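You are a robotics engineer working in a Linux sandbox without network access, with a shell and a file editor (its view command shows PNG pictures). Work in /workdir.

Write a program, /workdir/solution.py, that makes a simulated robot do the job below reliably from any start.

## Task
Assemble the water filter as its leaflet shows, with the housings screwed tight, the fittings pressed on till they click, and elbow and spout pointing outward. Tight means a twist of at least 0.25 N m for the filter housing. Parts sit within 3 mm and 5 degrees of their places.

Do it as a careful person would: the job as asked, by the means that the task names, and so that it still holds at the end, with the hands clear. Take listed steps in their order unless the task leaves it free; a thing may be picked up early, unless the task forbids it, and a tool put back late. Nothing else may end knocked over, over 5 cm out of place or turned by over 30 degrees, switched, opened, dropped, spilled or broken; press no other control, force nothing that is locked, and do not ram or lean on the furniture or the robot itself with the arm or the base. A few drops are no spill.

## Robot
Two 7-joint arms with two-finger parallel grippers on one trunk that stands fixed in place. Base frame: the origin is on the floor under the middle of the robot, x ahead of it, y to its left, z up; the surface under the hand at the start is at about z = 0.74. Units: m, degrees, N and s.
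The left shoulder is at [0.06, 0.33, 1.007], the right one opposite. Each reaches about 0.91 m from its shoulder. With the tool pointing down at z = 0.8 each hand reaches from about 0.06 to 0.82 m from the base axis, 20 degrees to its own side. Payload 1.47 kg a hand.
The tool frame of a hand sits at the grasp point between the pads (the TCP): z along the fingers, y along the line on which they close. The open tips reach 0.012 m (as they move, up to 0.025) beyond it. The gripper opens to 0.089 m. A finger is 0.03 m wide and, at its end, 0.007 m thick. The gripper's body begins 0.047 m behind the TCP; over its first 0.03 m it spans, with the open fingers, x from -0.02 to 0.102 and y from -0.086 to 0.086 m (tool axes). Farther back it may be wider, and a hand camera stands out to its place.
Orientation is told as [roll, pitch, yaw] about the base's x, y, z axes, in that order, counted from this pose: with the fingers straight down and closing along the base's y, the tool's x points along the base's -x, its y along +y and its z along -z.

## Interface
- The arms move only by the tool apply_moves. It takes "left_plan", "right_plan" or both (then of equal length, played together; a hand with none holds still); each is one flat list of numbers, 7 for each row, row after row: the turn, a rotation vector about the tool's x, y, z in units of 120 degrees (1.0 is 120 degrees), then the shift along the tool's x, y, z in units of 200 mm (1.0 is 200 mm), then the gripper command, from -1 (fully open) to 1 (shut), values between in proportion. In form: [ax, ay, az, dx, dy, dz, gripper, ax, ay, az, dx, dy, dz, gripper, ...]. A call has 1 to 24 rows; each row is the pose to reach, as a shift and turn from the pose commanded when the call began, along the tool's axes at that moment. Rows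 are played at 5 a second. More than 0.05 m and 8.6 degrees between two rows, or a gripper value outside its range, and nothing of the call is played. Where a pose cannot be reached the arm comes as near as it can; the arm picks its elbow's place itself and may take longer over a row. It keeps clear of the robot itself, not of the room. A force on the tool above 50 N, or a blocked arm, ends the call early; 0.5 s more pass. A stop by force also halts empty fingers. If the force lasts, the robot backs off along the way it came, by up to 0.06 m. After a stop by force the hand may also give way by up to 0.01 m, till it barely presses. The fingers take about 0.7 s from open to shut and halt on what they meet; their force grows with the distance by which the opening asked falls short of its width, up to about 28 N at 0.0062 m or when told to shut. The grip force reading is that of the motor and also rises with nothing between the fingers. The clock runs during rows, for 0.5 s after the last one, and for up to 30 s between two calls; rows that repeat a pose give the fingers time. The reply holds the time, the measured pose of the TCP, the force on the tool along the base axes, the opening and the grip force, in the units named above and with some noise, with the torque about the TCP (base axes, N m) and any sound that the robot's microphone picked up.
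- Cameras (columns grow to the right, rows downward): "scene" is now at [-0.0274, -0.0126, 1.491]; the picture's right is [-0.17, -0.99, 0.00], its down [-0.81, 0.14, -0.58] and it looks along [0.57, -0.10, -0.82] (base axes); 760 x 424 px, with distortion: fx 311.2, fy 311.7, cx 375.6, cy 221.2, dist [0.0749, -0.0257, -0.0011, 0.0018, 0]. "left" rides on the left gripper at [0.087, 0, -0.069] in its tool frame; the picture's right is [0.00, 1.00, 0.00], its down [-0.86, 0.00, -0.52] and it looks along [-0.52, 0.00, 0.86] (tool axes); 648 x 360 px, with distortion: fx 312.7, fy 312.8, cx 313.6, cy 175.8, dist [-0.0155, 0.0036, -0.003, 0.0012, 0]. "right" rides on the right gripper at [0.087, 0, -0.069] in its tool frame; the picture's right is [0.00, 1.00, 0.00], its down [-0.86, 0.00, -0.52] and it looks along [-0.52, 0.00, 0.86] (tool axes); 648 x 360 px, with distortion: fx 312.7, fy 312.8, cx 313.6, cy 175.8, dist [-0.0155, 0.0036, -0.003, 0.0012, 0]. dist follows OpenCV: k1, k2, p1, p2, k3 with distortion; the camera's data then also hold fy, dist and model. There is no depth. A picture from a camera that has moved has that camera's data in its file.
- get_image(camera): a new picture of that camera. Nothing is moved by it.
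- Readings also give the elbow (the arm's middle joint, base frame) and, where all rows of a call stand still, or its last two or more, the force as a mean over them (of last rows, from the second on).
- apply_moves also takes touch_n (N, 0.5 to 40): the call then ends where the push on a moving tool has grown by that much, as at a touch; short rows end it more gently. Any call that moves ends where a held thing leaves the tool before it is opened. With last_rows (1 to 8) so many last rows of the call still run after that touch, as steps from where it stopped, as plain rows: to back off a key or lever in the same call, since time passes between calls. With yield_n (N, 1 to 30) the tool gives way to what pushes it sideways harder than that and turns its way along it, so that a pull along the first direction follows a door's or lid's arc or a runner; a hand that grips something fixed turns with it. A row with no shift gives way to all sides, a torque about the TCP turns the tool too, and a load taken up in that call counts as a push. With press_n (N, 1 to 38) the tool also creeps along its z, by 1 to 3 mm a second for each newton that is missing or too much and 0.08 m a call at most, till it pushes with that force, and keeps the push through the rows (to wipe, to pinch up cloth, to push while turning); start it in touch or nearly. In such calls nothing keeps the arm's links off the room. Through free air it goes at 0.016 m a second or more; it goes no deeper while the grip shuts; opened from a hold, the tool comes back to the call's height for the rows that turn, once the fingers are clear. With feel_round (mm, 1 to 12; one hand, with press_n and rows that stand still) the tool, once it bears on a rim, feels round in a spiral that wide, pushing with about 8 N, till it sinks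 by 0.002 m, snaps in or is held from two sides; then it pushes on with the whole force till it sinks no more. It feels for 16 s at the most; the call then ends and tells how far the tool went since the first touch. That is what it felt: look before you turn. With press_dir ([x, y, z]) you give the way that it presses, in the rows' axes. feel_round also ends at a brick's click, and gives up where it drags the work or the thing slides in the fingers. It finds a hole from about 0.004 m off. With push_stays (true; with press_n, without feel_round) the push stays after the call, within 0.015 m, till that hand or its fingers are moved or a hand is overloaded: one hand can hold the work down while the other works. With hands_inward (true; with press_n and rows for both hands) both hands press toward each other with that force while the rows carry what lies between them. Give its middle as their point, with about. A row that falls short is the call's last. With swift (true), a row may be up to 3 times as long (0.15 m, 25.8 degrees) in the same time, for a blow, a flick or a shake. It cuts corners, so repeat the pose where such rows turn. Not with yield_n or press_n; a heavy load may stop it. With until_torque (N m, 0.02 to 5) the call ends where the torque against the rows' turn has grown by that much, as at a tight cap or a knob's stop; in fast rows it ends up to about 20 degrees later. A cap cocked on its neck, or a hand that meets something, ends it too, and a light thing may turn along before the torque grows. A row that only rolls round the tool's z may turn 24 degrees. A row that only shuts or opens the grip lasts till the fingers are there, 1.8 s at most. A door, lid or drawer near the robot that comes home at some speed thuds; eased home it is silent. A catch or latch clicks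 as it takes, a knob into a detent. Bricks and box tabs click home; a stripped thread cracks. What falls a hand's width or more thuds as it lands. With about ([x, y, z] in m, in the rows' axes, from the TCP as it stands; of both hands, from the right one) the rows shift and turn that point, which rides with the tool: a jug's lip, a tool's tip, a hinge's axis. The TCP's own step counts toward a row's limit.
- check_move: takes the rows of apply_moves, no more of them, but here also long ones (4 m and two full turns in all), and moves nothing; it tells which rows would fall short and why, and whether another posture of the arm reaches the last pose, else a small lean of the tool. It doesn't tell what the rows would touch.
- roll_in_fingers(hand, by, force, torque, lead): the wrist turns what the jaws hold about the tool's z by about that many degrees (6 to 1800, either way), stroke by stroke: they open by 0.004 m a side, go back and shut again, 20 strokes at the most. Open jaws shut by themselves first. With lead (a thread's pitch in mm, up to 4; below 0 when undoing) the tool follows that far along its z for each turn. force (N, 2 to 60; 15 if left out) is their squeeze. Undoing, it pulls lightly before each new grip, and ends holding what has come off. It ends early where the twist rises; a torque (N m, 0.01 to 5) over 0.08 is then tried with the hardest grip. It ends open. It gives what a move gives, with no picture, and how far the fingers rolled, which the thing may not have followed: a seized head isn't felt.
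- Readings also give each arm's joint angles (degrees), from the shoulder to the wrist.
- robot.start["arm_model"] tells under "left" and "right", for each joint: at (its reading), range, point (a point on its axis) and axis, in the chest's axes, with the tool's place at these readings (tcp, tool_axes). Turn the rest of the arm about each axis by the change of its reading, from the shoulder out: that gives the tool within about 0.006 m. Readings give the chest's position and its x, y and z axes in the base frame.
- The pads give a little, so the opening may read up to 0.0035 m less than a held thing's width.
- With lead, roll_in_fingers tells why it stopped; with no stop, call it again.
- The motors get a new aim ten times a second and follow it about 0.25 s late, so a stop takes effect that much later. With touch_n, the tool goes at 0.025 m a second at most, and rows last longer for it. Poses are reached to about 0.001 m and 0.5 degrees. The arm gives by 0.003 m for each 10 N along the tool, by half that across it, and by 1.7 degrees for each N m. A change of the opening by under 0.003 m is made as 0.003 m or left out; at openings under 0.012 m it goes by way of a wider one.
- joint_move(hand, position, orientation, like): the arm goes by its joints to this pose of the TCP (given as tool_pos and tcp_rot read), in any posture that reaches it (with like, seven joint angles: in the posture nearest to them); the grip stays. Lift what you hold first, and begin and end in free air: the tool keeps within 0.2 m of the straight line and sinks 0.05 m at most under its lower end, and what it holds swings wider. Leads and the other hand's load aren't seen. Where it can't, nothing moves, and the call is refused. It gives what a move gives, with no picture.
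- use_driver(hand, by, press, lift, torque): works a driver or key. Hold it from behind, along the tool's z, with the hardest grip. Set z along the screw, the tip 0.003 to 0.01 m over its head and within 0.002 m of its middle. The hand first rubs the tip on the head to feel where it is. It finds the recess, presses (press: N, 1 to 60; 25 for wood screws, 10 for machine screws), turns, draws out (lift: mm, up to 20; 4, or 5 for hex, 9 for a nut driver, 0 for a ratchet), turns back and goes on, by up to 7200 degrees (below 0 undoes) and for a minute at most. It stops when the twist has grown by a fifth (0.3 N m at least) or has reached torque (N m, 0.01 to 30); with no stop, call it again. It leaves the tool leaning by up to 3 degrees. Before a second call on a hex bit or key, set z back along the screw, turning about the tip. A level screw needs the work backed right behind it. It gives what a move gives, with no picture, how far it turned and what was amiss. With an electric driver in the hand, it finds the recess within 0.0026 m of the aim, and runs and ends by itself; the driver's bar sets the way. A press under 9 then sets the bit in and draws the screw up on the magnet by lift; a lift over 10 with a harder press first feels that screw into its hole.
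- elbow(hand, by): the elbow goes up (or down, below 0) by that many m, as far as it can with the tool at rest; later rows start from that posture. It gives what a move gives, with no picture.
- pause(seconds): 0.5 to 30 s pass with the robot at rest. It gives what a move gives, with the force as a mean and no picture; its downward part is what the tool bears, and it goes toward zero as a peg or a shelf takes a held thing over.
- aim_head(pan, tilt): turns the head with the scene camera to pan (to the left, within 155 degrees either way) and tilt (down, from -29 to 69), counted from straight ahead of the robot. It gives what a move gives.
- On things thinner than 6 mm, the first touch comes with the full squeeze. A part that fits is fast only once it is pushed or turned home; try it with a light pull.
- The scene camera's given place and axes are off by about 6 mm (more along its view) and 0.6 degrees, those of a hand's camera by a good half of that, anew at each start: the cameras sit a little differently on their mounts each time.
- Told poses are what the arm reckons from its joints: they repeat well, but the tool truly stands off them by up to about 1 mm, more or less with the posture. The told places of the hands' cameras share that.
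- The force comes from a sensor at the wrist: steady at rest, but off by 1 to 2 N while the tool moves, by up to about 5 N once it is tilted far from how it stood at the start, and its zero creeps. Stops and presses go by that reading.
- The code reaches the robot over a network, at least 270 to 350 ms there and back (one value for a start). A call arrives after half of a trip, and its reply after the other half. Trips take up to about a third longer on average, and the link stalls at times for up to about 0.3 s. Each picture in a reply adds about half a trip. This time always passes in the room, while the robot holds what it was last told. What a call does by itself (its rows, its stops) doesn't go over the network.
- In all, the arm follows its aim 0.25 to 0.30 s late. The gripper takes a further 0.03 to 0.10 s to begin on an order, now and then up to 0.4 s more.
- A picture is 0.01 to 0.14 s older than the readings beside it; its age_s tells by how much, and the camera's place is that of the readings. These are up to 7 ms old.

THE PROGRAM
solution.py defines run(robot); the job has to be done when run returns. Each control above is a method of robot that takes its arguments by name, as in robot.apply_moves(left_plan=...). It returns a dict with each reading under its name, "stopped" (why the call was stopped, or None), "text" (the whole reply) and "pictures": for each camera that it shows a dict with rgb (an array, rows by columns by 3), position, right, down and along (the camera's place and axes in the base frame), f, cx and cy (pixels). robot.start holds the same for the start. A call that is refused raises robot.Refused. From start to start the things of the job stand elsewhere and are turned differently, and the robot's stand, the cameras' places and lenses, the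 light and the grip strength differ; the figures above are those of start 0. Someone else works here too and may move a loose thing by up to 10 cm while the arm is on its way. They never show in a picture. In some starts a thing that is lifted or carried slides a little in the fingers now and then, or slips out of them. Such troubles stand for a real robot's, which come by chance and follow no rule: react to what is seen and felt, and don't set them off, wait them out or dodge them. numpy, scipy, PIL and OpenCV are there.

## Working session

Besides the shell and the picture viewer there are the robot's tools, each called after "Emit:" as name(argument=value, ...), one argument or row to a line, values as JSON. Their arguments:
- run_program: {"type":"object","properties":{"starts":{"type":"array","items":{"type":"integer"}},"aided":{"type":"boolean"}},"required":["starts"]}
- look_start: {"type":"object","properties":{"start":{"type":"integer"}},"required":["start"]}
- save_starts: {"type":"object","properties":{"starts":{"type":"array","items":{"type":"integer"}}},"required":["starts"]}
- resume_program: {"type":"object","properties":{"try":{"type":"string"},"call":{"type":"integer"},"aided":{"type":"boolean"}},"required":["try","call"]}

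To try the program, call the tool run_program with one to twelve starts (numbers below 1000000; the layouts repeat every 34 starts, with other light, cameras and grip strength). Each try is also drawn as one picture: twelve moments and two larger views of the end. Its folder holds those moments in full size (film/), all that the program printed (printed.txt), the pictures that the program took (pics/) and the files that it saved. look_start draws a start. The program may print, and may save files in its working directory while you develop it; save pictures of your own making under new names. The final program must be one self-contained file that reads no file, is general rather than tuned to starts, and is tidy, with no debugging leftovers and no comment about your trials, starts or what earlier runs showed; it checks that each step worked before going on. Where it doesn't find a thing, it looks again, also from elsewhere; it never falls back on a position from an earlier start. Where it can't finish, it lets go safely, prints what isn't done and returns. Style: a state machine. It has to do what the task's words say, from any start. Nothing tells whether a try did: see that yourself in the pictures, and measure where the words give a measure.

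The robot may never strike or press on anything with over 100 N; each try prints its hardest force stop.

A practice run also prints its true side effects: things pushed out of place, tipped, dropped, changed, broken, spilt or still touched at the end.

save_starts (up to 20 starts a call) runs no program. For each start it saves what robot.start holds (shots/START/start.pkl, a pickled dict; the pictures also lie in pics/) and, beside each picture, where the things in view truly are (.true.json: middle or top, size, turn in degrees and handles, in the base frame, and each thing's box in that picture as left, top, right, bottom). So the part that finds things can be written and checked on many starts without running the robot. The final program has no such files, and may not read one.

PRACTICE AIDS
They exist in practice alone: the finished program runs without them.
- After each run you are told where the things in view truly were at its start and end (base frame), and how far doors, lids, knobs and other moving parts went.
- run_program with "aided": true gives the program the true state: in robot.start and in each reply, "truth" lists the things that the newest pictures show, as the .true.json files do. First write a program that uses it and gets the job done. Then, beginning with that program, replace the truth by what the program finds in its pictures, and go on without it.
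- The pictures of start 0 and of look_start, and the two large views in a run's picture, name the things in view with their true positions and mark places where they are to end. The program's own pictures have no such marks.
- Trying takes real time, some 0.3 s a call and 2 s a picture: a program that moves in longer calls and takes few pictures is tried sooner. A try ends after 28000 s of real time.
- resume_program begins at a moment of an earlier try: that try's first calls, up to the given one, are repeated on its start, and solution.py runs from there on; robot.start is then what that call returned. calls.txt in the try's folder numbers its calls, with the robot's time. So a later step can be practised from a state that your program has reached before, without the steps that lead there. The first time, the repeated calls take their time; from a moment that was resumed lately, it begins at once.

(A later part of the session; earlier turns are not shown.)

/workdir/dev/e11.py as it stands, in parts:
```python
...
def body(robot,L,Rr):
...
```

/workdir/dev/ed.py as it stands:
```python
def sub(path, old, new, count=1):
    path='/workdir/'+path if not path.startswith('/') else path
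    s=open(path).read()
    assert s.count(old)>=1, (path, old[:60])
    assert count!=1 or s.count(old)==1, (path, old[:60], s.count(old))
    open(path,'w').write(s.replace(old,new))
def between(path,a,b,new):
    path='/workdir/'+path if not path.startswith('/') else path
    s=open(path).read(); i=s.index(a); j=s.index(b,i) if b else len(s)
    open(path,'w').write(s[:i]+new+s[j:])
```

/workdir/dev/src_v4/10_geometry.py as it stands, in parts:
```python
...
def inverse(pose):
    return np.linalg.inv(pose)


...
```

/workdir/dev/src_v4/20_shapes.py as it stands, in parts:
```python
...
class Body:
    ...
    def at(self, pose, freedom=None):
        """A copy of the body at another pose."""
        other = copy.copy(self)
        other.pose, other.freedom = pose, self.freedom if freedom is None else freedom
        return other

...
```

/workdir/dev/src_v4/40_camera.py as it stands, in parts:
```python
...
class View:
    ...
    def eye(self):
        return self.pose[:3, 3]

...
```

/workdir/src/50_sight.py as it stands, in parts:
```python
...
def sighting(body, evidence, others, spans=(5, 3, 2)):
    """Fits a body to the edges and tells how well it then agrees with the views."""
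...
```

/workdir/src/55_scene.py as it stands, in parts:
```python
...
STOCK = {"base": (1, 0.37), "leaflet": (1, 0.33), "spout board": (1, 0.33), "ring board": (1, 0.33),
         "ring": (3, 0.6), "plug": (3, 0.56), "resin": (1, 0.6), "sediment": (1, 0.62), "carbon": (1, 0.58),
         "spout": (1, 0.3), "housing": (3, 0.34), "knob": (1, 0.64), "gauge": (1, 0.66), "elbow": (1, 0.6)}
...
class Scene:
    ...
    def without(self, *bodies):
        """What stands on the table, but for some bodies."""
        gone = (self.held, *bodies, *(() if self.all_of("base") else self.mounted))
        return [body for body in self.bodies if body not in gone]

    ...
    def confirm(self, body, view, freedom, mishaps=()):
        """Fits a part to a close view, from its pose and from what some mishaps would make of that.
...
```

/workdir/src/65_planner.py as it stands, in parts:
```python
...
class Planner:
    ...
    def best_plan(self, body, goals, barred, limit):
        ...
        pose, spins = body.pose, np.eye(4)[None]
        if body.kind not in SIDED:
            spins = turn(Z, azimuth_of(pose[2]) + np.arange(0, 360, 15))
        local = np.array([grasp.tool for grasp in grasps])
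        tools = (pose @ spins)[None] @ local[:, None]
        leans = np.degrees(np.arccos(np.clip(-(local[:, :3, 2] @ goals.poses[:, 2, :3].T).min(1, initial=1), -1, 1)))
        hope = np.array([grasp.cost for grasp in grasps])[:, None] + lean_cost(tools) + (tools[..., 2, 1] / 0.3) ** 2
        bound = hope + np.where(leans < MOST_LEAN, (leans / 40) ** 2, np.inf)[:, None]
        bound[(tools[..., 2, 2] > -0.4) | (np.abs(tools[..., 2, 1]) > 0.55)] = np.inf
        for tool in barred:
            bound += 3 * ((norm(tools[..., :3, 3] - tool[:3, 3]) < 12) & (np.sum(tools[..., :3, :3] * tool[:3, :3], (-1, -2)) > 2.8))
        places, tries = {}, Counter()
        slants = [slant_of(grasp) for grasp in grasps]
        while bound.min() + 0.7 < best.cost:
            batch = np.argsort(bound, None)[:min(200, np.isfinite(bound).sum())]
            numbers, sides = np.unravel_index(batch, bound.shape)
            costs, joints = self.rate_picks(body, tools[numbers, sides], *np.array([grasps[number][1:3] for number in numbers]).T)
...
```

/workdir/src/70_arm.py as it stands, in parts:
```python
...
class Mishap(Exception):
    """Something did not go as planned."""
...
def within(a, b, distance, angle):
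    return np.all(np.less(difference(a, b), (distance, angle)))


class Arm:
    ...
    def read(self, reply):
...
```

```bash
cd /workdir; python - <<'EOF'
exec(open('/workdir/dev/ed.py').read())
sub('src/65_planner.py','np.abs(tools[..., 2, 1]) > 0.55','np.abs(tools[..., 2, 1]) > 0.75')
EOF
grep -h "^While" runs/023*/trace.txt | sed 's/[0-9]\+ mm/N mm/' | sort | uniq -c | sort -rn; grep -B3 "is not seen where" runs/023*/trace.txt | grep confirm | cut -c1-200;  grep -B2 "things near" runs/023*/trace.txt | grep confirm | cut -c1-200
```

```text
     11 While in 'reach': things near the housing are not where they were
      5 While in 'check': the housing is not seen where it was put
      4 While in 'insert': the spout stops N mm over its place
      4 While in 'grasp': the held thing left the tool
      3 While in 'check': the plug is not seen where it was put
      2 While in 'reach': things near the knob are not where they were
      2 While in 'insert': the housing stops -N mm over its place
      2 While in 'align': the housing met something over its seat
      1 While in 'reach': things near the spout are not where they were
      1 While in 'reach': things near the resin are not where they were
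      1 While in 'reach': things near the plug are not where they were
      1 While in 'reach': things near the gauge are not where they were
      1 While in 'press': the spout did not click on
      1 While in 'insert': the arm was blocked (forearm on something outside)
      1 While in 'check': the resin is not seen where it was put
      1 While in 'check': the elbow is not seen where it was put
      1 While in 'carry': the right arm has no free way
      1 While in 'carry': the held thing left the tool
      1 While in 'carry': the force on the tool passed its limit at 50 N (the readings are from after the stop)
      1 While in 'align': the housing has shifted in the fingers
runs/023_start69/trace.txt-     confirm plug True sup 0.61 match 0.91 [1.3 2.5 2.9] [-1.3 -1.4 -0.1] truth-est [-1.3 -3.2 -2.9] tilt 0/2
runs/023_start69/trace.txt-     confirm housing False sup 0.22 match -0.84 [0. 0. 0.] [-0. -0.  0.] truth-est [-43.  59. -34.] tilt 90/0
runs/023_start70/trace.txt-     confirm plug True sup 0.92 match 0.94 [ 0.8 -0.4  4.5] [-0.2 -2.  -0.1] truth-est [-0.  -0.1 -4.5] tilt 0/2
runs/023_start74/trace.txt-     confirm housing True sup 0.79 match 0.64 [3.3 0.  3.1] [ 1.  3. -0.] truth-est [ 3.6 -2.5  2.9] tilt 2/3
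runs/023_start74/trace.txt-     confirm housing True sup 0.61 match 0.84 [ 3.2 -4.8  1. ] [0.1 0.  0.3] truth-est [-1.2 -2.2 -0.9] tilt 90/90
runs/023_start75/trace.txt-     confirm housing True sup 0.57 match 0.74 [-0.4 -4.5  0. ] [-0. -0.  0.] truth-est [0.4 2.5 0. ] tilt 0/0
runs/023_start76/trace.txt-     confirm resin True sup 0.63 match 0.53 [ 0.8 -4.2  0.4] [-5.4 -1.1 -0. ] truth-est [-1.2  5.7 -0.4] tilt 0/5
runs/023_start78/trace.txt-     confirm plug True sup 0.91 match 0.92 [ 0.2 -0.1  6.6] [-1.6 -0.3 -0.2] truth-est [-0.8  0.5 -6.6] tilt 0/2
runs/023_start78/trace.txt-     confirm housing True sup 0.45 match 0.84 [-6.2 -1.6  0.2] [ 0.1 -0.   0.9] truth-est [ 1.2  2.6 -0.1] tilt 90/90
runs/023_start78/trace.txt-     confirm elbow False sup 0.20 match -0.44 [0. 0. 0.] [0. 0. 0.] truth-est [-14.  -7.  -7.] tilt 90/0
runs/023_start68/trace.txt-     confirm housing True sup 0.47 match 0.83 [0.8 3.3 0.5] [-0.4 -0.2 -0.8] truth-est [ 0.4 -4.   1.5] tilt 95/94
runs/023_start69/trace.txt-     confirm housing True sup 0.62 match 0.78 [-2.9  1.8  1.6] [-0.2  0.2 -2.8] truth-est [2.7 1.4 0.2] tilt 90/89
runs/023_start69/trace.txt-     confirm housing True sup 0.58 match 0.60 [-2.5  2.2  1.4] [-0.4  1.  -2.5] truth-est [ 2.7  0.4 -1. ] tilt 90/90
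runs/023_start71/trace.txt-     confirm housing True sup 0.48 match 0.79 [3.2 3.1 0. ] [ 0. -0.  0.] truth-est [ 0.5 -0.6  0. ] tilt 0/0
runs/023_start72/trace.txt-     confirm plug True sup 0.74 match 0.98 [-1.  -1.7  0.1] [ 0.7 -0.4  7. ] truth-est [ 2.4 -0.3 -0.3] tilt 40/39
runs/023_start72/trace.txt-     confirm housing True sup 0.48 match 0.72 [-1.5 -0.2 -0.3] [-0.2  2.3  0.1] truth-est [ 1.  -0.2  2.4] tilt 0/2
runs/023_start74/trace.txt-     confirm housing True sup 0.57 match 0.87 [1.8 1.3 0.7] [ 1.5 -0.1 -1.3] truth-est [-1.5 -3.2 -0.4] tilt 90/90
runs/023_start74/trace.txt-     confirm housing True sup 0.55 match 0.51 [ 2. -4.  0.] [0.  0.  0.1] truth-est [-0.4  0.2  0. ] tilt 0/0
runs/023_start74/trace.txt-     confirm knob True sup 0.75 match 0.74 [ 0.3 -0.2  0. ] [ 0.   0.  -0.1] truth-est [-0.7  0.1  0.1] tilt 0/0
runs/023_start74/trace.txt-     confirm gauge False sup 0.07 match -0.73 [0. 0. 0.] [-0.  0. -0.] truth-est [-12.7  25.1  -0.1] tilt 0/0
runs/023_start74/trace.txt-     confirm spout False sup 0.07 match -0.04 [0. 0. 0.] [0. 0. 0.] 
runs/023_start77/trace.txt-     confirm housing True sup 0.38 match 0.88 [-4.3 -1.5 -0.4] [ 0.1 -0.3 -0.7] truth-est [3.7 1.8 6.1] tilt 90/87
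runs/023_start78/trace.txt-     confirm housing True sup 0.70 match 0.46 [-1.5 -2.4  0.6] [0.2 1.2 2. ] truth-est [ 3.5  0.9 -0.2] tilt 90/90
runs/023_start78/trace.txt-     confirm housing True sup 0.53 match 0.19 [-2.  -2.  -0.2] [ 1.6 -0.  -2.8] truth-est [ 4.3  4.5 -0.4] tilt 90/88
runs/023_start78/trace.txt-     confirm housing True sup 0.52 match 0.69 [ 2.3  1.7 -0.8] [-0.9  0.   2.6] truth-est [2.  2.7 0.5] tilt 90/89
runs/023_start79/trace.txt-     confirm resin True sup 0.81 match 0.86 [-2.8  0.4  0.4] [ 0.  -3.3  2.4] truth-est [ 0.6 -0.5  0.3] tilt 59/120
runs/023_start79/trace.txt-     confirm knob False sup 0.14 match -1.00 [0. 0. 0.] [0. 0. 0.] truth-est [-17.6 -48.4   0.1] tilt 0/0
```

```bash
cd /workdir; cat > /tmp/e.py <<'EOF'
exec(open('/workdir/dev/ed.py').read())
between('src/55_scene.py','    def confirm','    def vanished','''    def confirm(self, body, view, freedom, mishaps=()):
        """Fits a part to a close view: tightly and loosely from its pose, and from what some mishaps
        would make of that.  False if the view does not show it near its place."""
        def fit(change, share, spans, bonus=0.0):
            one = sighting(body.at(body.pose @ change, share * freedom), evidence, others, spans)
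            return one._replace(merit=one.support + 0.25 * one.match + bonus)

        evidence, others, still = self.evidence([view], body), self.without(body), np.eye(4)
        found = max(fit(still, 0.3, (5, 3, 2), 0.04), fit(still, 1, (9, 4, 2)),
                    *(fit(change, 1, (5, 3, 2)) for change in mishaps), key=lambda one: one.merit)
        there = found.support > 0.72 * STOCK[body.kind][1] and found.match > -0.15
        if there:
            body.pose = found.body.pose
        return there

''')
between('src/80_job.py','        if gone or not within(body.pose','        return self.grasp','''        tool = body.pose @ inverse(before) @ plan.pick.tool
        if gone or not within(tool, plan.pick.tool, 6, 7):
            raise Mishap(f"things near the {body.kind} are not where they were")
        self.task.plan = plan._replace(pick=plan.pick._replace(tool=tool))
''')
EOF
python /tmp/e.py; dev/build.sh
```

```text
2606 solution.py
```

Emit:
run_program(
  starts=[103,104,105,108,113,87,88,80,81,82,83,84],
  aided=true,
)

```text
start 103: the program ran to its end; ended at 1482 s after 709 calls; force stops 0; side effects: none; picture: runs/025_start103/film.png
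truly, at the start (base frame, m): filter base middle [0.613, -0.049, 0.771], turned 97.0 degrees; sealing ring middle [0.47, 0.342, 0.758], turned -90.0 degrees; sediment cartridge middle [0.663, 0.262, 0.798], turned -78.0 degrees; cartridge plug middle [0.555, 0.325, 0.765], turned -90.0 degrees; sealing ring middle [0.47, 0.255, 0.758], turned -90.0 degrees; carbon cartridge middle [0.383, 0.224, 0.79], turned -171.0 degrees; cartridge plug middle [0.555, 0.255, 0.765], turned -90.0 degrees; sealing ring middle [0.47, 0.168, 0.758], turned -90.0 degrees; resin cartridge middle [0.762, 0.328, 0.79], turned 176.0 degrees; cartridge plug middle [0.681, 0.143, 0.763], turned -38.0 degrees; filter housing middle [0.748, -0.622, 0.768], turned 113.0 degrees; filter housing middle [0.641, -0.347, 0.776], turned -143.0 degrees; filter housing middle [0.545, -0.51, 0.772], turned -91.0 degrees; inlet elbow middle [0.45, -0.462, 0.756], turned -11.0 degrees; pressure gauge middle [0.486, -0.323, 0.765], turned 46.0 degrees; flow knob middle [0.421, -0.107, 0.752], turned 36.0 degrees
truly, at the end (base frame, m): filter base middle [0.609, -0.047, 0.771], turned 97.0 degrees; sealing ring middle [0.587, -0.137, 0.778], turned 128.0 degrees; sediment cartridge middle [0.588, -0.138, 0.826], turned -130.0 degrees; cartridge plug middle [0.567, 0.035, 0.879], turned -95.0 degrees; sealing ring middle [0.577, -0.052, 0.778], turned -174.0 degrees; carbon cartridge middle [0.577, -0.051, 0.826], turned -172.0 degrees; cartridge plug middle [0.577, -0.051, 0.879], turned -72.0 degrees; sealing ring middle [0.566, 0.036, 0.778], turned -127.0 degrees; resin cartridge middle [0.567, 0.035, 0.826], turned 162.0 degrees; cartridge plug middle [0.587, -0.137, 0.879], turned -72.0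 degrees; filter housing middle [0.588, -0.137, 0.843], turned 174.0 degrees; filter housing middle [0.577, -0.051, 0.843], turned -166.0 degrees; filter housing middle [0.566, 0.035, 0.843], turned 131.0 degrees; inlet elbow middle [0.673, -0.157, 0.792], turned 97.0 degrees; pressure gauge middle [0.663, -0.081, 0.793], turned 49.0 degrees; flow knob middle [0.654, -0.006, 0.788], turned -2.0 degrees
0 mishaps; ['The filter is assembled.'] elbow 999 real 2222 s, sim 1482 s

start 104: the program ran to its end; ended at 2564 s after 1293 calls; force stops 0; side effects: none; picture: runs/025_start104/film.png
truly, at the start (base frame, m): filter base middle [0.672, 0.004, 0.771], turned -2.0 degrees; sealing ring middle [0.62, 0.392, 0.758], turned -90.0 degrees; sediment cartridge middle [0.795, 0.305, 0.798], turned -90.0 degrees; cartridge plug middle [0.705, 0.375, 0.765], turned -90.0 degrees; sealing ring middle [0.62, 0.305, 0.758], turned -90.0 degrees; carbon cartridge middle [0.748, 0.218, 0.798], turned 167.0 degrees; cartridge plug middle [0.705, 0.305, 0.765], turned -90.0 degrees; sealing ring middle [0.62, 0.218, 0.758], turned -90.0 degrees; resin cartridge middle [0.577, 0.139, 0.79], turned 42.0 degrees; cartridge plug middle [0.695, 0.44, 0.755], turned -156.0 degrees; filter housing middle [0.846, -0.194, 0.775], turned 0.0 degrees; filter housing middle [0.726, -0.232, 0.776], turned 90.0 degrees; filter housing middle [0.612, -0.466, 0.768], turned -17.0 degrees; inlet elbow middle [0.838, -0.123, 0.749], turned 172.0 degrees; pressure gauge middle [0.643, -0.286, 0.765], turned -108.0 degrees; flow knob middle [0.551, -0.294, 0.752], turned 147.0 degrees
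truly, at the end (base frame, m): filter base middle [0.681, 0.065, 0.771], turned 23.0 degrees; sealing ring middle [0.588, 0.06, 0.778], turned -77.0 degrees; sediment cartridge middle [0.588, 0.061, 0.826], turned -65.0 degrees; cartridge plug middle [0.724, -0.019, 0.754], turned 71.0 degrees; sealing ring middle [0.669, 0.094, 0.778], turned -60.0 degrees; carbon cartridge middle [0.669, 0.094, 0.826], turned 168.0 degrees; cartridge plug middle [0.621, 0.352, 0.762], turned -143.0 degrees; sealing ring middle [0.748, 0.128, 0.778], turned -106.0 degrees; resin cartridge middle [0.749, 0.129, 0.826], turned -85.0 degrees; cartridge plug middle [0.689, -0.293, 0.763], turned -34.0 degrees; filter housing middle [0.748, 0.128, 0.843], turned -134.0 degrees; filter housing middle [0.588, 0.061, 0.843], turned -69.0 degrees; filter housing middle [0.668, 0.094, 0.843], turned -110.0 degrees; inlet elbow middle [0.593, -0.027, 0.792], turned 24.0 degrees; pressure gauge middle [0.663, 0.003, 0.793], turned -32.0 degrees; flow knob middle [0.733, 0.033, 0.788], turned 11.0 degrees
28 mishaps; ['Not done: spout (stage 7)'] plug 201 plug 178 plug 195 (elbow yaw -179) real 3360 s, sim 2563 s

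start 105: the program ran to its end; ended at 1549 s after 719 calls; force stops 0; side effects: none; picture: runs/025_start105/film.png
truly, at the start (base frame, m): filter base middle [0.485, 0.034, 0.771], turned 172.0 degrees; sealing ring middle [0.42, 0.392, 0.758], turned -90.0 degrees; sediment cartridge middle [0.577, 0.291, 0.798], turned -123.0 degrees; cartridge plug middle [0.536, 0.368, 0.762], turned 144.0 degrees; sealing ring middle [0.42, 0.305, 0.758], turned -90.0 degrees; carbon cartridge middle [0.384, 0.496, 0.79], turned -44.0 degrees; cartridge plug middle [0.505, 0.305, 0.765], turned -90.0 degrees; sealing ring middle [0.42, 0.218, 0.758], turned -90.0 degrees; resin cartridge middle [0.34, 0.256, 0.79], turned -5.0 degrees; cartridge plug middle [0.662, 0.205, 0.755], turned -54.0 degrees; filter housing middle [0.316, -0.374, 0.77], turned 180.0 degrees; filter housing middle [0.593, -0.286, 0.776], turned -2.0 degrees; filter housing middle [0.466, -0.12, 0.772], turned 106.0 degrees; inlet elbow middle [0.583, -0.457, 0.749], turned -49.0 degrees; pressure gauge middle [0.438, -0.347, 0.765], turned -30.0 degrees; flow knob middle [0.398, -0.132, 0.752], turned -130.0 degrees
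truly, at the end (base frame, m): filter base middle [0.483, 0.037, 0.771], turned 170.0 degrees; sealing ring middle [0.392, 0.021, 0.778], turned -94.0 degrees; sediment cartridge middle [0.563, -0.01, 0.826], turned -111.0 degrees; cartridge plug middle [0.477, 0.005, 0.879], turned 85.0 degrees; sealing ring middle [0.476, 0.006, 0.778], turned -154.0 degrees; carbon cartridge middle [0.477, 0.005, 0.826], turned -119.0 degrees; cartridge plug middle [0.562, -0.01, 0.879], turned -154.0 degrees; sealing ring middle [0.562, -0.01, 0.778], turned -153.0 degrees; resin cartridge middle [0.392, 0.021, 0.826], turned -57.0 degrees; cartridge plug middle [0.392, 0.02, 0.879], turned -110.0 degrees; filter housing middle [0.391, 0.021, 0.843], turned -123.0 degrees; filter housing middle [0.477, 0.006, 0.843], turned -64.0 degrees; filter housing middle [0.562, -0.01, 0.843], turned 95.0 degrees; inlet elbow middle [0.607, 0.065, 0.792], turned 171.0 degrees; pressure gauge middle [0.531, 0.079, 0.793], turned -152.0 degrees; flow knob middle [0.457, 0.093, 0.788], turned -132.0 degrees
1 mishaps; ['The filter is assembled.'] (elbow yaw -179) real 2392 s, sim 1548 s

start 108: the program ran to its end; ended at 1690 s after 787 calls; force stops 0; side effects: none; picture: runs/025_start108/film.png
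truly, at the start (base frame, m): filter base middle [0.628, 0.009, 0.771], turned -90.0 degrees; sealing ring middle [0.518, 0.377, 0.758], turned -81.0 degrees; sediment cartridge middle [0.709, 0.339, 0.798], turned 178.0 degrees; cartridge plug middle [0.575, 0.36, 0.762], turned 156.0 degrees; sealing ring middle [0.531, 0.291, 0.758], turned -81.0 degrees; carbon cartridge middle [0.444, 0.008, 0.79], turned 112.0 degrees; cartridge plug middle [0.615, 0.304, 0.765], turned -81.0 degrees; sealing ring middle [0.544, 0.205, 0.758], turned -81.0 degrees; resin cartridge middle [0.75, 0.21, 0.798], turned -86.0 degrees; cartridge plug middle [0.743, -0.005, 0.755], turned 166.0 degrees; filter housing middle [0.76, -0.376, 0.774], turned 0.0 degrees; filter housing middle [0.619, -0.245, 0.776], turned 87.0 degrees; filter housing middle [0.599, -0.561, 0.768], turned 128.0 degrees; inlet elbow middle [0.463, -0.188, 0.751], turned 74.0 degrees; pressure gauge middle [0.696, -0.229, 0.765], turned 87.0 degrees; flow knob middle [0.439, -0.27, 0.752], turned -85.0 degrees
truly, at the end (base frame, m): filter base middle [0.627, 0.013, 0.771], turned -90.0 degrees; sealing ring middle [0.659, 0.101, 0.778], turned -63.0 degrees; sediment cartridge middle [0.658, 0.1, 0.826], turned 137.0 degrees; cartridge plug middle [0.66, -0.074, 0.879], turned -122.0 degrees; sealing ring middle [0.659, -0.074, 0.778], turned 113.0 degrees; carbon cartridge middle [0.658, 0.014, 0.826], turned -179.0 degrees; cartridge plug middle [0.659, 0.014, 0.879], turned -151.0 degrees; sealing ring middle [0.659, 0.014, 0.778], turned -64.0 degrees; resin cartridge middle [0.659, -0.074, 0.826], turned -119.0 degrees; cartridge plug middle [0.658, 0.1, 0.879], turned 148.0 degrees; filter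 housing middle [0.659, 0.013, 0.843], turned -57.0 degrees; filter housing middle [0.659, -0.074, 0.843], turned 168.0 degrees; filter housing middle [0.658, 0.1, 0.843], turned 160.0 degrees; inlet elbow middle [0.576, 0.13, 0.792], turned -90.0 degrees; pressure gauge middle [0.577, 0.053, 0.793], turned 42.0 degrees; flow knob middle [0.577, -0.022, 0.788], turned -169.0 degrees
6 mishaps; ['The filter is assembled.'] (elbow yaw -180) real 2502 s, sim 1690 s

start 113: the program ran to its end; ended at 1505 s after 701 calls; force stops 0; side effects: none; picture: runs/025_start113/film.png
truly, at the start (base frame, m): filter base middle [0.426, -0.122, 0.771], turned -180.0 degrees; sealing ring middle [0.37, 0.242, 0.758], turned -90.0 degrees; sediment cartridge middle [0.568, 0.152, 0.798], turned -36.0 degrees; cartridge plug middle [0.455, 0.225, 0.765], turned -90.0 degrees; sealing ring middle [0.37, 0.155, 0.758], turned -90.0 degrees; carbon cartridge middle [0.285, 0.049, 0.79], turned 92.0 degrees; cartridge plug middle [0.455, 0.155, 0.765], turned -90.0 degrees; sealing ring middle [0.37, 0.068, 0.758], turned -90.0 degrees; resin cartridge middle [0.634, 0.081, 0.781], turned -77.0 degrees; cartridge plug middle [0.609, 0.27, 0.755], turned 162.0 degrees; filter housing middle [0.48, -0.272, 0.772], turned 90.0 degrees; filter housing middle [0.527, -0.385, 0.776], turned -46.0 degrees; filter housing middle [0.36, -0.365, 0.81], turned -105.0 degrees; inlet elbow middle [0.466, -0.62, 0.749], turned -123.0 degrees; pressure gauge middle [0.521, -0.468, 0.765], turned -105.0 degrees; flow knob middle [0.291, -0.417, 0.752], turned 0.0 degrees
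truly, at the end (base frame, m): filter base middle [0.424, -0.122, 0.771], turned 180.0 degrees; sealing ring middle [0.337, -0.154, 0.778], turned -78.0 degrees; sediment cartridge middle [0.511, -0.154, 0.826], turned -34.0 degrees; cartridge plug middle [0.424, -0.154, 0.879], turned -83.0 degrees; sealing ring middle [0.423, -0.154, 0.778], turned -92.0 degrees; carbon cartridge middle [0.424, -0.154, 0.826], turned 86.0 degrees; cartridge plug middle [0.511, -0.154, 0.879], turned -142.0 degrees; sealing ring middle [0.511, -0.155, 0.778], turned -99.0 degrees; resin cartridge middle [0.337, -0.154, 0.826], turned -177.0 degrees; cartridge plug middle [0.337, -0.154, 0.879], turned 86.0 degrees; filter housing middle [0.337, -0.154, 0.843], turned -113.0 degrees; filter housing middle [0.424, -0.154, 0.843], turned -125.0 degrees; filter housing middle [0.511, -0.155, 0.843], turned -56.0 degrees; inlet elbow middle [0.541, -0.073, 0.792], turned 180.0 degrees; pressure gauge middle [0.464, -0.073, 0.793], turned -32.0 degrees; flow knob middle [0.389, -0.072, 0.788], turned 81.0 degrees
0 mishaps; ['The filter is assembled.'] (elbow yaw -180) real 2403 s, sim 1504 s

start 87: the program ran to its end; ended at 1498 s after 718 calls; force stops 0; side effects: none; picture: runs/025_start87/film.png
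truly, at the start (base frame, m): filter base middle [0.645, 0.024, 0.771], turned -87.0 degrees; sealing ring middle [0.506, 0.417, 0.758], turned -93.0 degrees; sediment cartridge middle [0.675, 0.304, 0.798], turned -23.0 degrees; sealing ring middle [0.501, 0.33, 0.758], turned -93.0 degrees; carbon cartridge middle [0.464, 0.139, 0.79], turned -130.0 degrees; cartridge plug middle [0.616, 0.278, 0.762], turned -5.0 degrees; sealing ring middle [0.497, 0.243, 0.758], turned -93.0 degrees; resin cartridge middle [0.768, 0.152, 0.79], turned 75.0 degrees; cartridge plug middle [0.451, 0.036, 0.755], turned 118.0 degrees; filter housing middle [0.698, -0.214, 0.775], turned 12.0 degrees; filter housing middle [0.634, -0.284, 0.776], turned -9.0 degrees; filter housing middle [0.628, -0.588, 0.768], turned 84.0 degrees; inlet elbow middle [0.491, -0.182, 0.757], turned 150.0 degrees; pressure gauge middle [0.562, -0.232, 0.765], turned 129.0 degrees; flow knob middle [0.493, -0.377, 0.76], turned -84.0 degrees; filter spout middle [0.559, -0.325, 0.836], turned 80.0 degrees
truly, at the end (base frame, m): filter base middle [0.643, 0.028, 0.771], turned -86.0 degrees; sealing ring middle [0.67, 0.118, 0.778], turned -71.0 degrees; sediment cartridge middle [0.67, 0.117, 0.826], turned -39.0 degrees; cartridge plug middle [0.681, -0.057, 0.879], turned -151.0 degrees; sealing ring middle [0.68, -0.057, 0.778], turned 14.0 degrees; carbon cartridge middle [0.675, 0.03, 0.826], turned 126.0 degrees; cartridge plug middle [0.67, 0.118, 0.879], turned -34.0 degrees; sealing ring middle [0.675, 0.031, 0.778], turned 133.0 degrees; resin cartridge middle [0.68, -0.057, 0.826], turned 61.0 degrees; cartridge plug middle [0.675, 0.03, 0.879], turned 97.0 degrees; filter housing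 middle [0.675, 0.03, 0.843], turned 99.0 degrees; filter housing middle [0.681, -0.057, 0.843], turned 160.0 degrees; filter housing middle [0.67, 0.117, 0.843], turned -103.0 degrees; inlet elbow middle [0.586, 0.142, 0.792], turned -87.0 degrees; pressure gauge middle [0.591, 0.065, 0.793], turned -151.0 degrees; flow knob middle [0.596, -0.01, 0.788], turned 20.0 degrees
2 mishaps; ['The filter is assembled.'] (elbow yaw 179) real 2179 s, sim 1497 s

start 88: the program ran to its end; ended at 1784 s after 803 calls; force stops 0; side effects: none; picture: runs/025_start88/film.png
truly, at the start (base frame, m): filter base middle [0.668, 0.021, 0.771], turned 98.0 degrees; sealing ring middle [0.57, 0.392, 0.758], turned -90.0 degrees; sediment cartridge middle [0.745, 0.305, 0.798], turned -90.0 degrees; cartridge plug middle [0.655, 0.375, 0.765], turned -90.0 degrees; sealing ring middle [0.57, 0.305, 0.758], turned -90.0 degrees; carbon cartridge middle [0.481, 0.279, 0.79], turned 152.0 degrees; cartridge plug middle [0.655, 0.305, 0.765], turned -90.0 degrees; sealing ring middle [0.57, 0.218, 0.758], turned -90.0 degrees; resin cartridge middle [0.764, 0.491, 0.758], turned -176.0 degrees; cartridge plug middle [0.536, 0.087, 0.755], turned -156.0 degrees; filter housing middle [0.551, -0.433, 0.774], turned -90.0 degrees; filter housing middle [0.726, -0.299, 0.776], turned 45.0 degrees; filter housing middle [0.633, -0.156, 0.768], turned 89.0 degrees; inlet elbow middle [0.82, -0.024, 0.749], turned -125.0 degrees; pressure gauge middle [0.568, -0.35, 0.765], turned -40.0 degrees; flow knob middle [0.485, -0.326, 0.752], turned 74.0 degrees
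truly, at the end (base frame, m): filter base middle [0.664, 0.021, 0.771], turned 98.0 degrees; sealing ring middle [0.62, 0.103, 0.778], turned -93.0 degrees; sediment cartridge middle [0.643, -0.069, 0.826], turned -141.0 degrees; cartridge plug middle [0.62, 0.102, 0.879], turned -88.0 degrees; sealing ring middle [0.643, -0.069, 0.778], turned -109.0 degrees; carbon cartridge middle [0.632, 0.016, 0.826], turned 78.0 degrees; cartridge plug middle [0.643, -0.069, 0.879], turned 157.0 degrees; sealing ring middle [0.631, 0.017, 0.778], turned -110.0 degrees; resin cartridge middle [0.62, 0.102, 0.826], turned 134.0 degrees; cartridge plug middle [0.632, 0.016, 0.879], turned -93.0 degrees; filter housing middle [0.643, -0.07, 0.843], turned 141.0 degrees; filter housing middle [0.62, 0.103, 0.843], turned 164.0 degrees; filter housing middle [0.632, 0.017, 0.843], turned 62.0 degrees; inlet elbow middle [0.729, -0.088, 0.792], turned 97.0 degrees; pressure gauge middle [0.718, -0.012, 0.793], turned -24.0 degrees; flow knob middle [0.708, 0.062, 0.788], turned 15.0 degrees
5 mishaps; ['Not done: spout (stage 7)'] (elbow yaw 179) real 2624 s, sim 1783 s

start 80: the program ran to its end; ended at 1779 s after 810 calls; force stops 0; side effects: none; picture: runs/025_start80/film.png
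truly, at the start (base frame, m): filter base middle [0.636, -0.036, 0.771], turned -1.0 degrees; sealing ring middle [0.522, 0.396, 0.758], turned -93.0 degrees; sediment cartridge middle [0.691, 0.299, 0.798], turned -93.0 degrees; cartridge plug middle [0.605, 0.374, 0.765], turned -93.0 degrees; sealing ring middle [0.516, 0.309, 0.758], turned -93.0 degrees; carbon cartridge middle [0.804, 0.42, 0.79], turned 57.0 degrees; cartridge plug middle [0.601, 0.304, 0.765], turned -93.0 degrees; sealing ring middle [0.511, 0.222, 0.758], turned -93.0 degrees; resin cartridge middle [0.718, 0.399, 0.798], turned 149.0 degrees; cartridge plug middle [0.437, -0.03, 0.755], turned -99.0 degrees; filter housing middle [0.651, -0.185, 0.776], turned 162.0 degrees; filter housing middle [0.553, -0.318, 0.776], turned -152.0 degrees; filter housing middle [0.685, -0.446, 0.773], turned -92.0 degrees; inlet elbow middle [0.525, 0.144, 0.749], turned -152.0 degrees; pressure gauge middle [0.548, -0.234, 0.765], turned 90.0 degrees; flow knob middle [0.455, -0.163, 0.752], turned -51.0 degrees
truly, at the end (base frame, m): filter base middle [0.635, -0.031, 0.771], turned -1.0 degrees; sealing ring middle [0.548, 0.003, 0.778], turned -98.0 degrees; sediment cartridge middle [0.548, 0.003, 0.826], turned -145.0 degrees; cartridge plug middle [0.548, 0.004, 0.879], turned -125.0 degrees; sealing ring middle [0.636, 0.001, 0.778], turned 174.0 degrees; carbon cartridge middle [0.635, 0.002, 0.826], turned 5.0 degrees; cartridge plug middle [0.635, 0.001, 0.879], turned -152.0 degrees; sealing ring middle [0.722, 0.0, 0.778], turned -87.0 degrees; resin cartridge middle [0.723, -0.001, 0.826], turned 145.0 degrees; cartridge plug middle [0.722, -0.001, 0.879], turned -9.0 degrees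; filter housing middle [0.722, 0.0, 0.843], turned -116.0 degrees; filter housing middle [0.548, 0.003, 0.843], turned 86.0 degrees; filter housing middle [0.635, 0.001, 0.843], turned -114.0 degrees; inlet elbow middle [0.517, -0.078, 0.792], turned -1.0 degrees; pressure gauge middle [0.594, -0.08, 0.793], turned 170.0 degrees; flow knob middle [0.669, -0.081, 0.788], turned -51.0 degrees
4 mishaps; ['The filter is assembled.'] (elbow yaw -180) real 2645 s, sim 1778 s

start 81: the program ran to its end; ended at 1380 s after 667 calls; force stops 0; side effects: none; picture: runs/025_start81/film.png
truly, at the start (base frame, m): filter base middle [0.562, 0.005, 0.771], turned 125.0 degrees; sealing ring middle [0.513, 0.386, 0.758], turned -90.0 degrees; sediment cartridge middle [0.664, 0.274, 0.798], turned -52.0 degrees; cartridge plug middle [0.598, 0.37, 0.765], turned -90.0 degrees; sealing ring middle [0.513, 0.299, 0.758], turned -90.0 degrees; carbon cartridge middle [0.456, 0.485, 0.79], turned -59.0 degrees; cartridge plug middle [0.677, 0.361, 0.763], turned 95.0 degrees; sealing ring middle [0.513, 0.212, 0.758], turned -90.0 degrees; resin cartridge middle [0.744, 0.089, 0.79], turned 173.0 degrees; cartridge plug middle [0.75, 0.4, 0.756], turned 96.0 degrees; filter housing middle [0.615, -0.458, 0.772], turned -93.0 degrees; filter housing middle [0.704, -0.282, 0.776], turned -1.0 degrees; filter housing middle [0.491, -0.458, 0.768], turned -16.0 degrees; inlet elbow middle [0.753, 0.022, 0.749], turned -110.0 degrees; pressure gauge middle [0.518, -0.342, 0.765], turned 94.0 degrees; flow knob middle [0.436, -0.267, 0.752], turned 112.0 degrees
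truly, at the end (base frame, m): filter base middle [0.561, 0.003, 0.771], turned 124.0 degrees; sealing ring middle [0.485, 0.056, 0.778], turned -91.0 degrees; sediment cartridge middle [0.583, -0.087, 0.826], turned -62.0 degrees; cartridge plug middle [0.583, -0.087, 0.879], turned -92.0 degrees; sealing ring middle [0.534, -0.015, 0.778], turned -97.0 degrees; carbon cartridge middle [0.535, -0.015, 0.826], turned -68.0 degrees; cartridge plug middle [0.535, -0.015, 0.879], turned 83.0 degrees; sealing ring middle [0.584, -0.087, 0.778], turned -44.0 degrees; resin cartridge middle [0.486, 0.057, 0.826], turned 128.0 degrees; cartridge plug middle [0.486, 0.057, 0.879], turned -34.0 degrees; filter housing middle [0.583, -0.087, 0.843], turned -91.0 degrees; filter housing middle [0.534, -0.015, 0.843], turned -171.0 degrees; filter housing middle [0.485, 0.057, 0.843], turned 106.0 degrees; inlet elbow middle [0.668, -0.066, 0.792], turned 125.0 degrees; pressure gauge middle [0.625, -0.002, 0.793], turned 170.0 degrees; flow knob middle [0.583, 0.06, 0.788], turned -129.0 degrees
0 mishaps; ['The filter is assembled.'] (elbow yaw -179) real 2196 s, sim 1380 s

start 82: the program ran to its end; ended at 1476 s after 690 calls; force stops 0; side effects: none; picture: runs/025_start82/film.png
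truly, at the start (base frame, m): filter base middle [0.58, 0.12, 0.771], turned -176.0 degrees; sealing ring middle [0.52, 0.442, 0.758], turned -90.0 degrees; sediment cartridge middle [0.661, 0.353, 0.798], turned -13.0 degrees; cartridge plug middle [0.707, 0.418, 0.763], turned -122.0 degrees; sealing ring middle [0.52, 0.355, 0.758], turned -90.0 degrees; carbon cartridge middle [0.492, 0.549, 0.79], turned -169.0 degrees; cartridge plug middle [0.64, 0.29, 0.762], turned 82.0 degrees; sealing ring middle [0.52, 0.268, 0.758], turned -90.0 degrees; resin cartridge middle [0.445, 0.475, 0.79], turned 45.0 degrees; cartridge plug middle [0.738, -0.021, 0.755], turned 91.0 degrees; filter housing middle [0.412, -0.054, 0.768], turned 82.0 degrees; filter housing middle [0.674, -0.294, 0.776], turned 110.0 degrees; filter housing middle [0.769, -0.101, 0.768], turned 15.0 degrees; inlet elbow middle [0.49, -0.449, 0.749], turned 144.0 degrees; pressure gauge middle [0.584, -0.194, 0.765], turned -75.0 degrees; flow knob middle [0.462, -0.116, 0.752], turned -93.0 degrees
truly, at the end (base frame, m): filter base middle [0.58, 0.122, 0.771], turned -177.0 degrees; sealing ring middle [0.495, 0.085, 0.778], turned -102.0 degrees; sediment cartridge middle [0.668, 0.095, 0.826], turned -24.0 degrees; cartridge plug middle [0.668, 0.095, 0.879], turned -130.0 degrees; sealing ring middle [0.581, 0.09, 0.778], turned -114.0 degrees; carbon cartridge middle [0.582, 0.09, 0.826], turned -173.0 degrees; cartridge plug middle [0.581, 0.09, 0.879], turned 97.0 degrees; sealing ring middle [0.668, 0.096, 0.778], turned -64.0 degrees; resin cartridge middle [0.495, 0.084, 0.826], turned 1.0 degrees; cartridge plug middle [0.495, 0.085, 0.879], turned 82.0 degrees; filter housing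 middle [0.668, 0.095, 0.843], turned 66.0 degrees; filter housing middle [0.582, 0.09, 0.843], turned -94.0 degrees; filter housing middle [0.495, 0.085, 0.843], turned -82.0 degrees; inlet elbow middle [0.693, 0.179, 0.792], turned -176.0 degrees; pressure gauge middle [0.617, 0.174, 0.793], turned -79.0 degrees; flow knob middle [0.542, 0.17, 0.788], turned -70.0 degrees
0 mishaps; ['The filter is assembled.'] (elbow yaw -179) real 2243 s, sim 1476 s

start 83: the program ran to its end; ended at 1859 s after 876 calls; force stops 0; side effects: none; picture: runs/025_start83/film.png
truly, at the start (base frame, m): filter base middle [0.499, -0.119, 0.771], turned -91.0 degrees; sealing ring middle [0.412, 0.296, 0.758], turned -92.0 degrees; sediment cartridge middle [0.552, 0.197, 0.798], turned 18.0 degrees; cartridge plug middle [0.465, 0.195, 0.762], turned 157.0 degrees; sealing ring middle [0.41, 0.209, 0.758], turned -92.0 degrees; carbon cartridge middle [0.358, -0.053, 0.79], turned -77.0 degrees; cartridge plug middle [0.611, 0.267, 0.763], turned 91.0 degrees; sealing ring middle [0.408, 0.122, 0.758], turned -92.0 degrees; resin cartridge middle [0.618, 0.041, 0.79], turned -21.0 degrees; cartridge plug middle [0.337, 0.165, 0.755], turned -140.0 degrees; filter housing middle [0.369, -0.243, 0.768], turned 62.0 degrees; filter housing middle [0.59, -0.427, 0.776], turned -143.0 degrees; filter housing middle [0.541, -0.545, 0.772], turned -89.0 degrees; inlet elbow middle [0.329, -0.118, 0.749], turned -132.0 degrees; pressure gauge middle [0.53, -0.353, 0.765], turned 13.0 degrees; flow knob middle [0.332, -0.404, 0.752], turned -75.0 degrees
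truly, at the end (base frame, m): filter base middle [0.49, -0.105, 0.771], turned -91.0 degrees; sealing ring middle [0.521, -0.192, 0.778], turned -76.0 degrees; sediment cartridge middle [0.523, -0.018, 0.826], turned -4.0 degrees; cartridge plug middle [0.521, -0.191, 0.879], turned 172.0 degrees; sealing ring middle [0.522, -0.105, 0.778], turned -150.0 degrees; carbon cartridge middle [0.523, -0.105, 0.826], turned -118.0 degrees; cartridge plug middle [0.523, -0.105, 0.879], turned 81.0 degrees; sealing ring middle [0.524, -0.018, 0.778], turned -107.0 degrees; resin cartridge middle [0.521, -0.192, 0.826], turned 17.0 degrees; cartridge plug middle [0.523, -0.018, 0.879], turned -164.0 degrees; filter housing middle [0.523, -0.018, 0.843], turned -176.0 degrees; filter housing middle [0.522, -0.105, 0.843], turned 91.0 degrees; filter housing middle [0.522, -0.192, 0.843], turned -62.0 degrees; inlet elbow middle [0.442, 0.013, 0.792], turned -91.0 degrees; pressure gauge middle [0.441, -0.064, 0.793], turned 93.0 degrees; flow knob middle [0.44, -0.139, 0.788], turned 64.0 degrees
12 mishaps; ['The filter is assembled.'] (elbow yaw -180) real 2681 s, sim 1858 s

start 84: the program ran to its end; ended at 1525 s after 751 calls; force stops 0; side effects: none; picture: runs/025_start84/film.png
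truly, at the start (base frame, m): filter base middle [0.66, 0.002, 0.771], turned -98.0 degrees; sealing ring middle [0.513, 0.388, 0.758], turned -90.0 degrees; sediment cartridge middle [0.693, 0.261, 0.798], turned 71.0 degrees; cartridge plug middle [0.598, 0.371, 0.765], turned -90.0 degrees; sealing ring middle [0.512, 0.301, 0.758], turned -90.0 degrees; carbon cartridge middle [0.52, 0.046, 0.79], turned -146.0 degrees; cartridge plug middle [0.597, 0.301, 0.765], turned -90.0 degrees; sealing ring middle [0.512, 0.214, 0.758], turned -90.0 degrees; resin cartridge middle [0.813, 0.404, 0.758], turned -86.0 degrees; cartridge plug middle [0.669, 0.434, 0.756], turned -75.0 degrees; filter housing middle [0.456, -0.153, 0.768], turned -180.0 degrees; filter housing middle [0.679, -0.337, 0.776], turned -62.0 degrees; filter housing middle [0.55, -0.456, 0.772], turned -88.0 degrees; inlet elbow middle [0.661, -0.19, 0.757], turned 17.0 degrees; pressure gauge middle [0.534, -0.256, 0.765], turned -152.0 degrees; flow knob middle [0.457, 0.053, 0.752], turned -47.0 degrees
truly, at the end (base frame, m): filter base middle [0.66, 0.001, 0.771], turned -98.0 degrees; sealing ring middle [0.68, -0.089, 0.778], turned 69.0 degrees; sediment cartridge middle [0.703, 0.083, 0.826], turned 50.0 degrees; cartridge plug middle [0.703, 0.083, 0.879], turned 175.0 degrees; sealing ring middle [0.703, 0.083, 0.778], turned -160.0 degrees; carbon cartridge middle [0.692, -0.003, 0.826], turned -77.0 degrees; cartridge plug middle [0.692, -0.003, 0.879], turned -74.0 degrees; sealing ring middle [0.691, -0.003, 0.778], turned -113.0 degrees; resin cartridge middle [0.68, -0.089, 0.826], turned 26.0 degrees; cartridge plug middle [0.681, -0.089, 0.879], turned -176.0 degrees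; filter housing middle [0.68, -0.089, 0.843], turned -28.0 degrees; filter housing middle [0.692, -0.003, 0.843], turned -136.0 degrees; filter housing middle [0.703, 0.083, 0.843], turned -158.0 degrees; inlet elbow middle [0.626, 0.124, 0.792], turned -98.0 degrees; pressure gauge middle [0.616, 0.047, 0.793], turned -174.0 degrees; flow knob middle [0.606, -0.027, 0.788], turned -111.0 degrees
1 mishaps; ['The filter is assembled.'] (elbow yaw -180) real 2355 s, sim 1524 s
```

```bash
cd /workdir; grep -E "^While|^==|hunt|give_up|lay_down|withdraw" runs/025_start104/trace.txt | cut -c1-150 | sed 's/ s call / c/; s/snap /s/' | head -120
```

```text
== left ring step 2 cost 5.2 lean 8/8 w9 at [619.9 218.3 758.7] tilt 0
== left ring step 1 cost 3.1 lean 0/0 w9 at [620.2 305.3 758.7] tilt 0
== left ring step 0 cost 3.1 lean 0/0 w9 at [620.4 392.3 758.7] tilt 0
== left resin step 5 cost 2.4 lean 15/15 w38 at [577.2 139.1 790. ] tilt 0
== left carbon step 4 cost 1.0 lean 15/15 w38 at [747.8 218.1 798. ] tilt 0
== left sediment step 3 cost 1.0 lean 15/15 w38 at [795.1 305.  798. ] tilt 0
== left plug step 8 cost 4.8 lean 30/30 w16 at [705.1 305.1 765. ] tilt 0
== left plug step 7 cost 4.1 lean 0/0 w16 at [705.2 375.1 765. ] tilt 0
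== left plug step 6 cost 2.0 lean 0/0 w16 at [694.6 439.3 755. ] tilt 0
== right housing step 11 cost 5.8 lean 44/45 w56 at [ 614.8 -466.8  767.6] tilt 89
While in 'check': the housing is not seen where it was put
   602 c324 s89 hunt missing ['housing']
== left housing ASIDE [538.  485.  767.8] tilt 90 cost 5.7 lean 46/45 w52 at [759.4  32.1 841. ] tilt 179
While in 'carry': the left hand met something on its way
== left housing ASIDE [538.  485.  767.8] tilt 90 cost 3.1 lean -/45 w52 at [754.4  30.  840.1] tilt 180
While in 'carry': the left hand met something on its way
== left housing ASIDE [538.  485.  767.8] tilt 90 cost 3.1 lean -/45 w52 at [754.4  30.  840.1] tilt 180
== right housing step 11 cost 5.9 lean 29/60 w52 at [ 848.5 -192.6  775.5] tilt 89
While in 'align': the base is not where it was
== right housing ASIDE [ 600. -557.  768.] tilt 90 cost 0.8 lean -/28 w52 at [758.8  29.2 976.7] tilt 2
   769 c395 s120 hunt missing ['base']
== right housing step 11 cost 5.0 lean 28/60 w56 at [ 601.8 -495.7  767.2] tilt 88
While in 'check': the housing is not seen where it was put
   862 c439 s131 hunt missing ['housing']
  1029 c514 s148 withdraw turned 1100
== left housing step 10 cost 6.1 lean 15/75 w52 at [600.1 485.2 767.9] tilt 90
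While in 'align': the housing met something over its seat
== left housing step 10 cost 3.9 lean -/75 w52 at [670.5  94.4 973.5] tilt 0
While in 'align': the housing met something over its seat
== left housing ASIDE [700.  484.9 740. ] tilt 0 cost 3.9 lean -/75 w52 at [668.3  93.7 974.4] tilt 1
== left housing step 10 cost 1.3 lean 15/15 w56 at [701.5 484.1 802. ] tilt 0
While in 'align': the housing met something over its seat
== left housing step 10 cost 0.2 lean -/14 w56 at [669.3  93.7 973.2] tilt 2
While in 'align': the housing met something over its seat
== left housing ASIDE [ 560.  -115.1  740. ] tilt 0 cost 0.2 lean -/15 w56 at [669.8  95.  972.8] tilt 2
== left housing step 10 cost 1.1 lean 15/15 w56 at [ 559.6 -115.2  802. ] tilt 0
While in 'align': the housing met something over its seat
== left housing step 10 cost 0.2 lean -/14 w56 at [671.7  93.8 973.4] tilt 1
While in 'align': the housing met something over its seat
== left housing ASIDE [ 560.  -115.1  740. ] tilt 0 cost 0.2 lean -/14 w56 at [671.   92.9 974.8] tilt 0
== left housing step 10 cost 1.1 lean 15/15 w56 at [ 558.8 -113.7  802. ] tilt 0
While in 'align': the housing met something over its seat
== left housing step 10 cost 0.2 lean -/15 w56 at [671.1  93.7 973.3] tilt 0
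While in 'align': the housing met something over its seat
== left housing ASIDE [ 560.  -115.1  740. ] tilt 0 cost 0.2 lean -/15 w56 at [670.4  92.8 974. ] tilt 0
== left housing step 10 cost 1.1 lean 15/15 w56 at [ 560.7 -114.8  802. ] tilt 0
While in 'align': the housing met something over its seat
== left housing step 10 cost 0.2 lean -/14 w56 at [671.5  93.8 973.9] tilt 1
While in 'align': the housing met something over its seat
== left housing ASIDE [ 560.  -115.1  740. ] tilt 0 cost 0.2 lean -/14 w56 at [670.2  92.8 974. ] tilt 0
== left housing step 10 cost 1.1 lean 15/15 w56 at [ 559.3 -114.   802. ] tilt 0
While in 'align': the housing met something over its seat
== left housing step 10 cost 5.3 lean -/16 w56 at [669.8  93.  973.5] tilt 0
While in 'align': the housing met something over its seat
== left housing ASIDE [ 560.  -115.1  740. ] tilt 0 cost 0.2 lean -/17 w56 at [670.7  93.7 973.8] tilt 1
== left housing step 10 cost 1.1 lean 15/15 w56 at [ 560.3 -114.1  802. ] tilt 0
While in 'align': the housing met something over its seat
== left housing step 10 cost 0.2 lean -/15 w56 at [670.3  95.3 973.6] tilt 1
While in 'align': the housing met something over its seat
== left housing ASIDE [ 560.  -115.1  740. ] tilt 0 cost 0.2 lean -/15 w56 at [670.1  93.  974.1] tilt 0
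== left housing step 10 cost 1.1 lean 15/15 w56 at [ 560.  -112.3  802. ] tilt 0
While in 'align': the housing met something over its seat
== left housing step 10 cost 0.2 lean -/15 w56 at [670.6  93.2 973.6] tilt 0
While in 'align': the housing met something over its seat
== left housing ASIDE [780.1 325.  747.9] tilt 0 cost 0.2 lean -/16 w56 at [669.4  92.8 973.4] tilt 0
== left housing step 10 cost 1.1 lean 15/15 w56 at [780.  322.7 809.9] tilt 0
While in 'align': the housing met something over its seat
== left housing step 10 cost 0.2 lean -/15 w56 at [670.6  92.5 972.5] tilt 0
While in 'align': the housing met something over its seat
== left housing ASIDE [780.1 325.  747.9] tilt 0 cost 0.2 lean -/15 w56 at [670.2  93.2 973. ] tilt 1
== left housing step 10 cost 1.1 lean 15/15 w56 at [780.  324.1 809.9] tilt 0
While in 'align': the housing met something over its seat
== left housing step 10 cost 0.2 lean -/15 w56 at [670.9  91.2 973.3] tilt 0
While in 'align': the housing met something over its seat
== left housing ASIDE [780.1 325.  747.9] tilt 0 cost 0.2 lean -/15 w56 at [670.   93.5 974.3] tilt 1
While in 'check': the housing is not seen where it was put
  1752 c919 s331 hunt missing ['housing']
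== left housing ASIDE [673.7 474.  768. ] tilt 90 cost 4.8 lean 62/30 w56 at [787.5 324.2 812. ] tilt 178
== left housing step 10 cost 4.2 lean 58/30 w56 at [619.8 501.9 767.6] tilt 88
  1994 c1018 s357 withdraw turned 1091
== right housing ASIDE [ 653.7 -166.   768. ] tilt 90 cost 2.4 lean 2/0 w52 at [ 725.9 -230.2  775.1] tilt 88
While in 'check': the housing is not seen where it was put
  2060 c1048 s368 hunt missing ['housing']
== right housing step 9 cost 5.3 lean 44/45 w52 at [ 606.  -125.3  767.8] tilt 89
  2255 c1131 s387 withdraw turned 1109
== right knob step 13 cost 4.2 lean 30/30 w28 at [ 551.  -294.6  752. ] tilt 0
== right gauge step 12 cost 1.9 lean 15/15 w34 at [ 643.3 -286.2  765.2] tilt 0
While in 'reach': things near the gauge are not where they were
  2329 c1172 s401 hunt missing ['gauge']
== right gauge step 12 cost 2.5 lean 0/0 w34 at [ 636.4 -366.4  765.1] tilt 0
== right elbow ASIDE [ 636.  -147.   749.5] tilt 90 cost 8.9 lean 26/30 w32 at [ 838.5 -123.1  748.9] tilt 90
== right elbow ASIDE [ 626.  -124.6  740. ] tilt 0 cost 8.0 lean 60/30 w44 at [ 620.5 -134.7  749.6] tilt 90
== right elbow step 14 cost 2.7 lean 15/15 w44 at [ 622.6 -135.2  756. ] tilt 0
```

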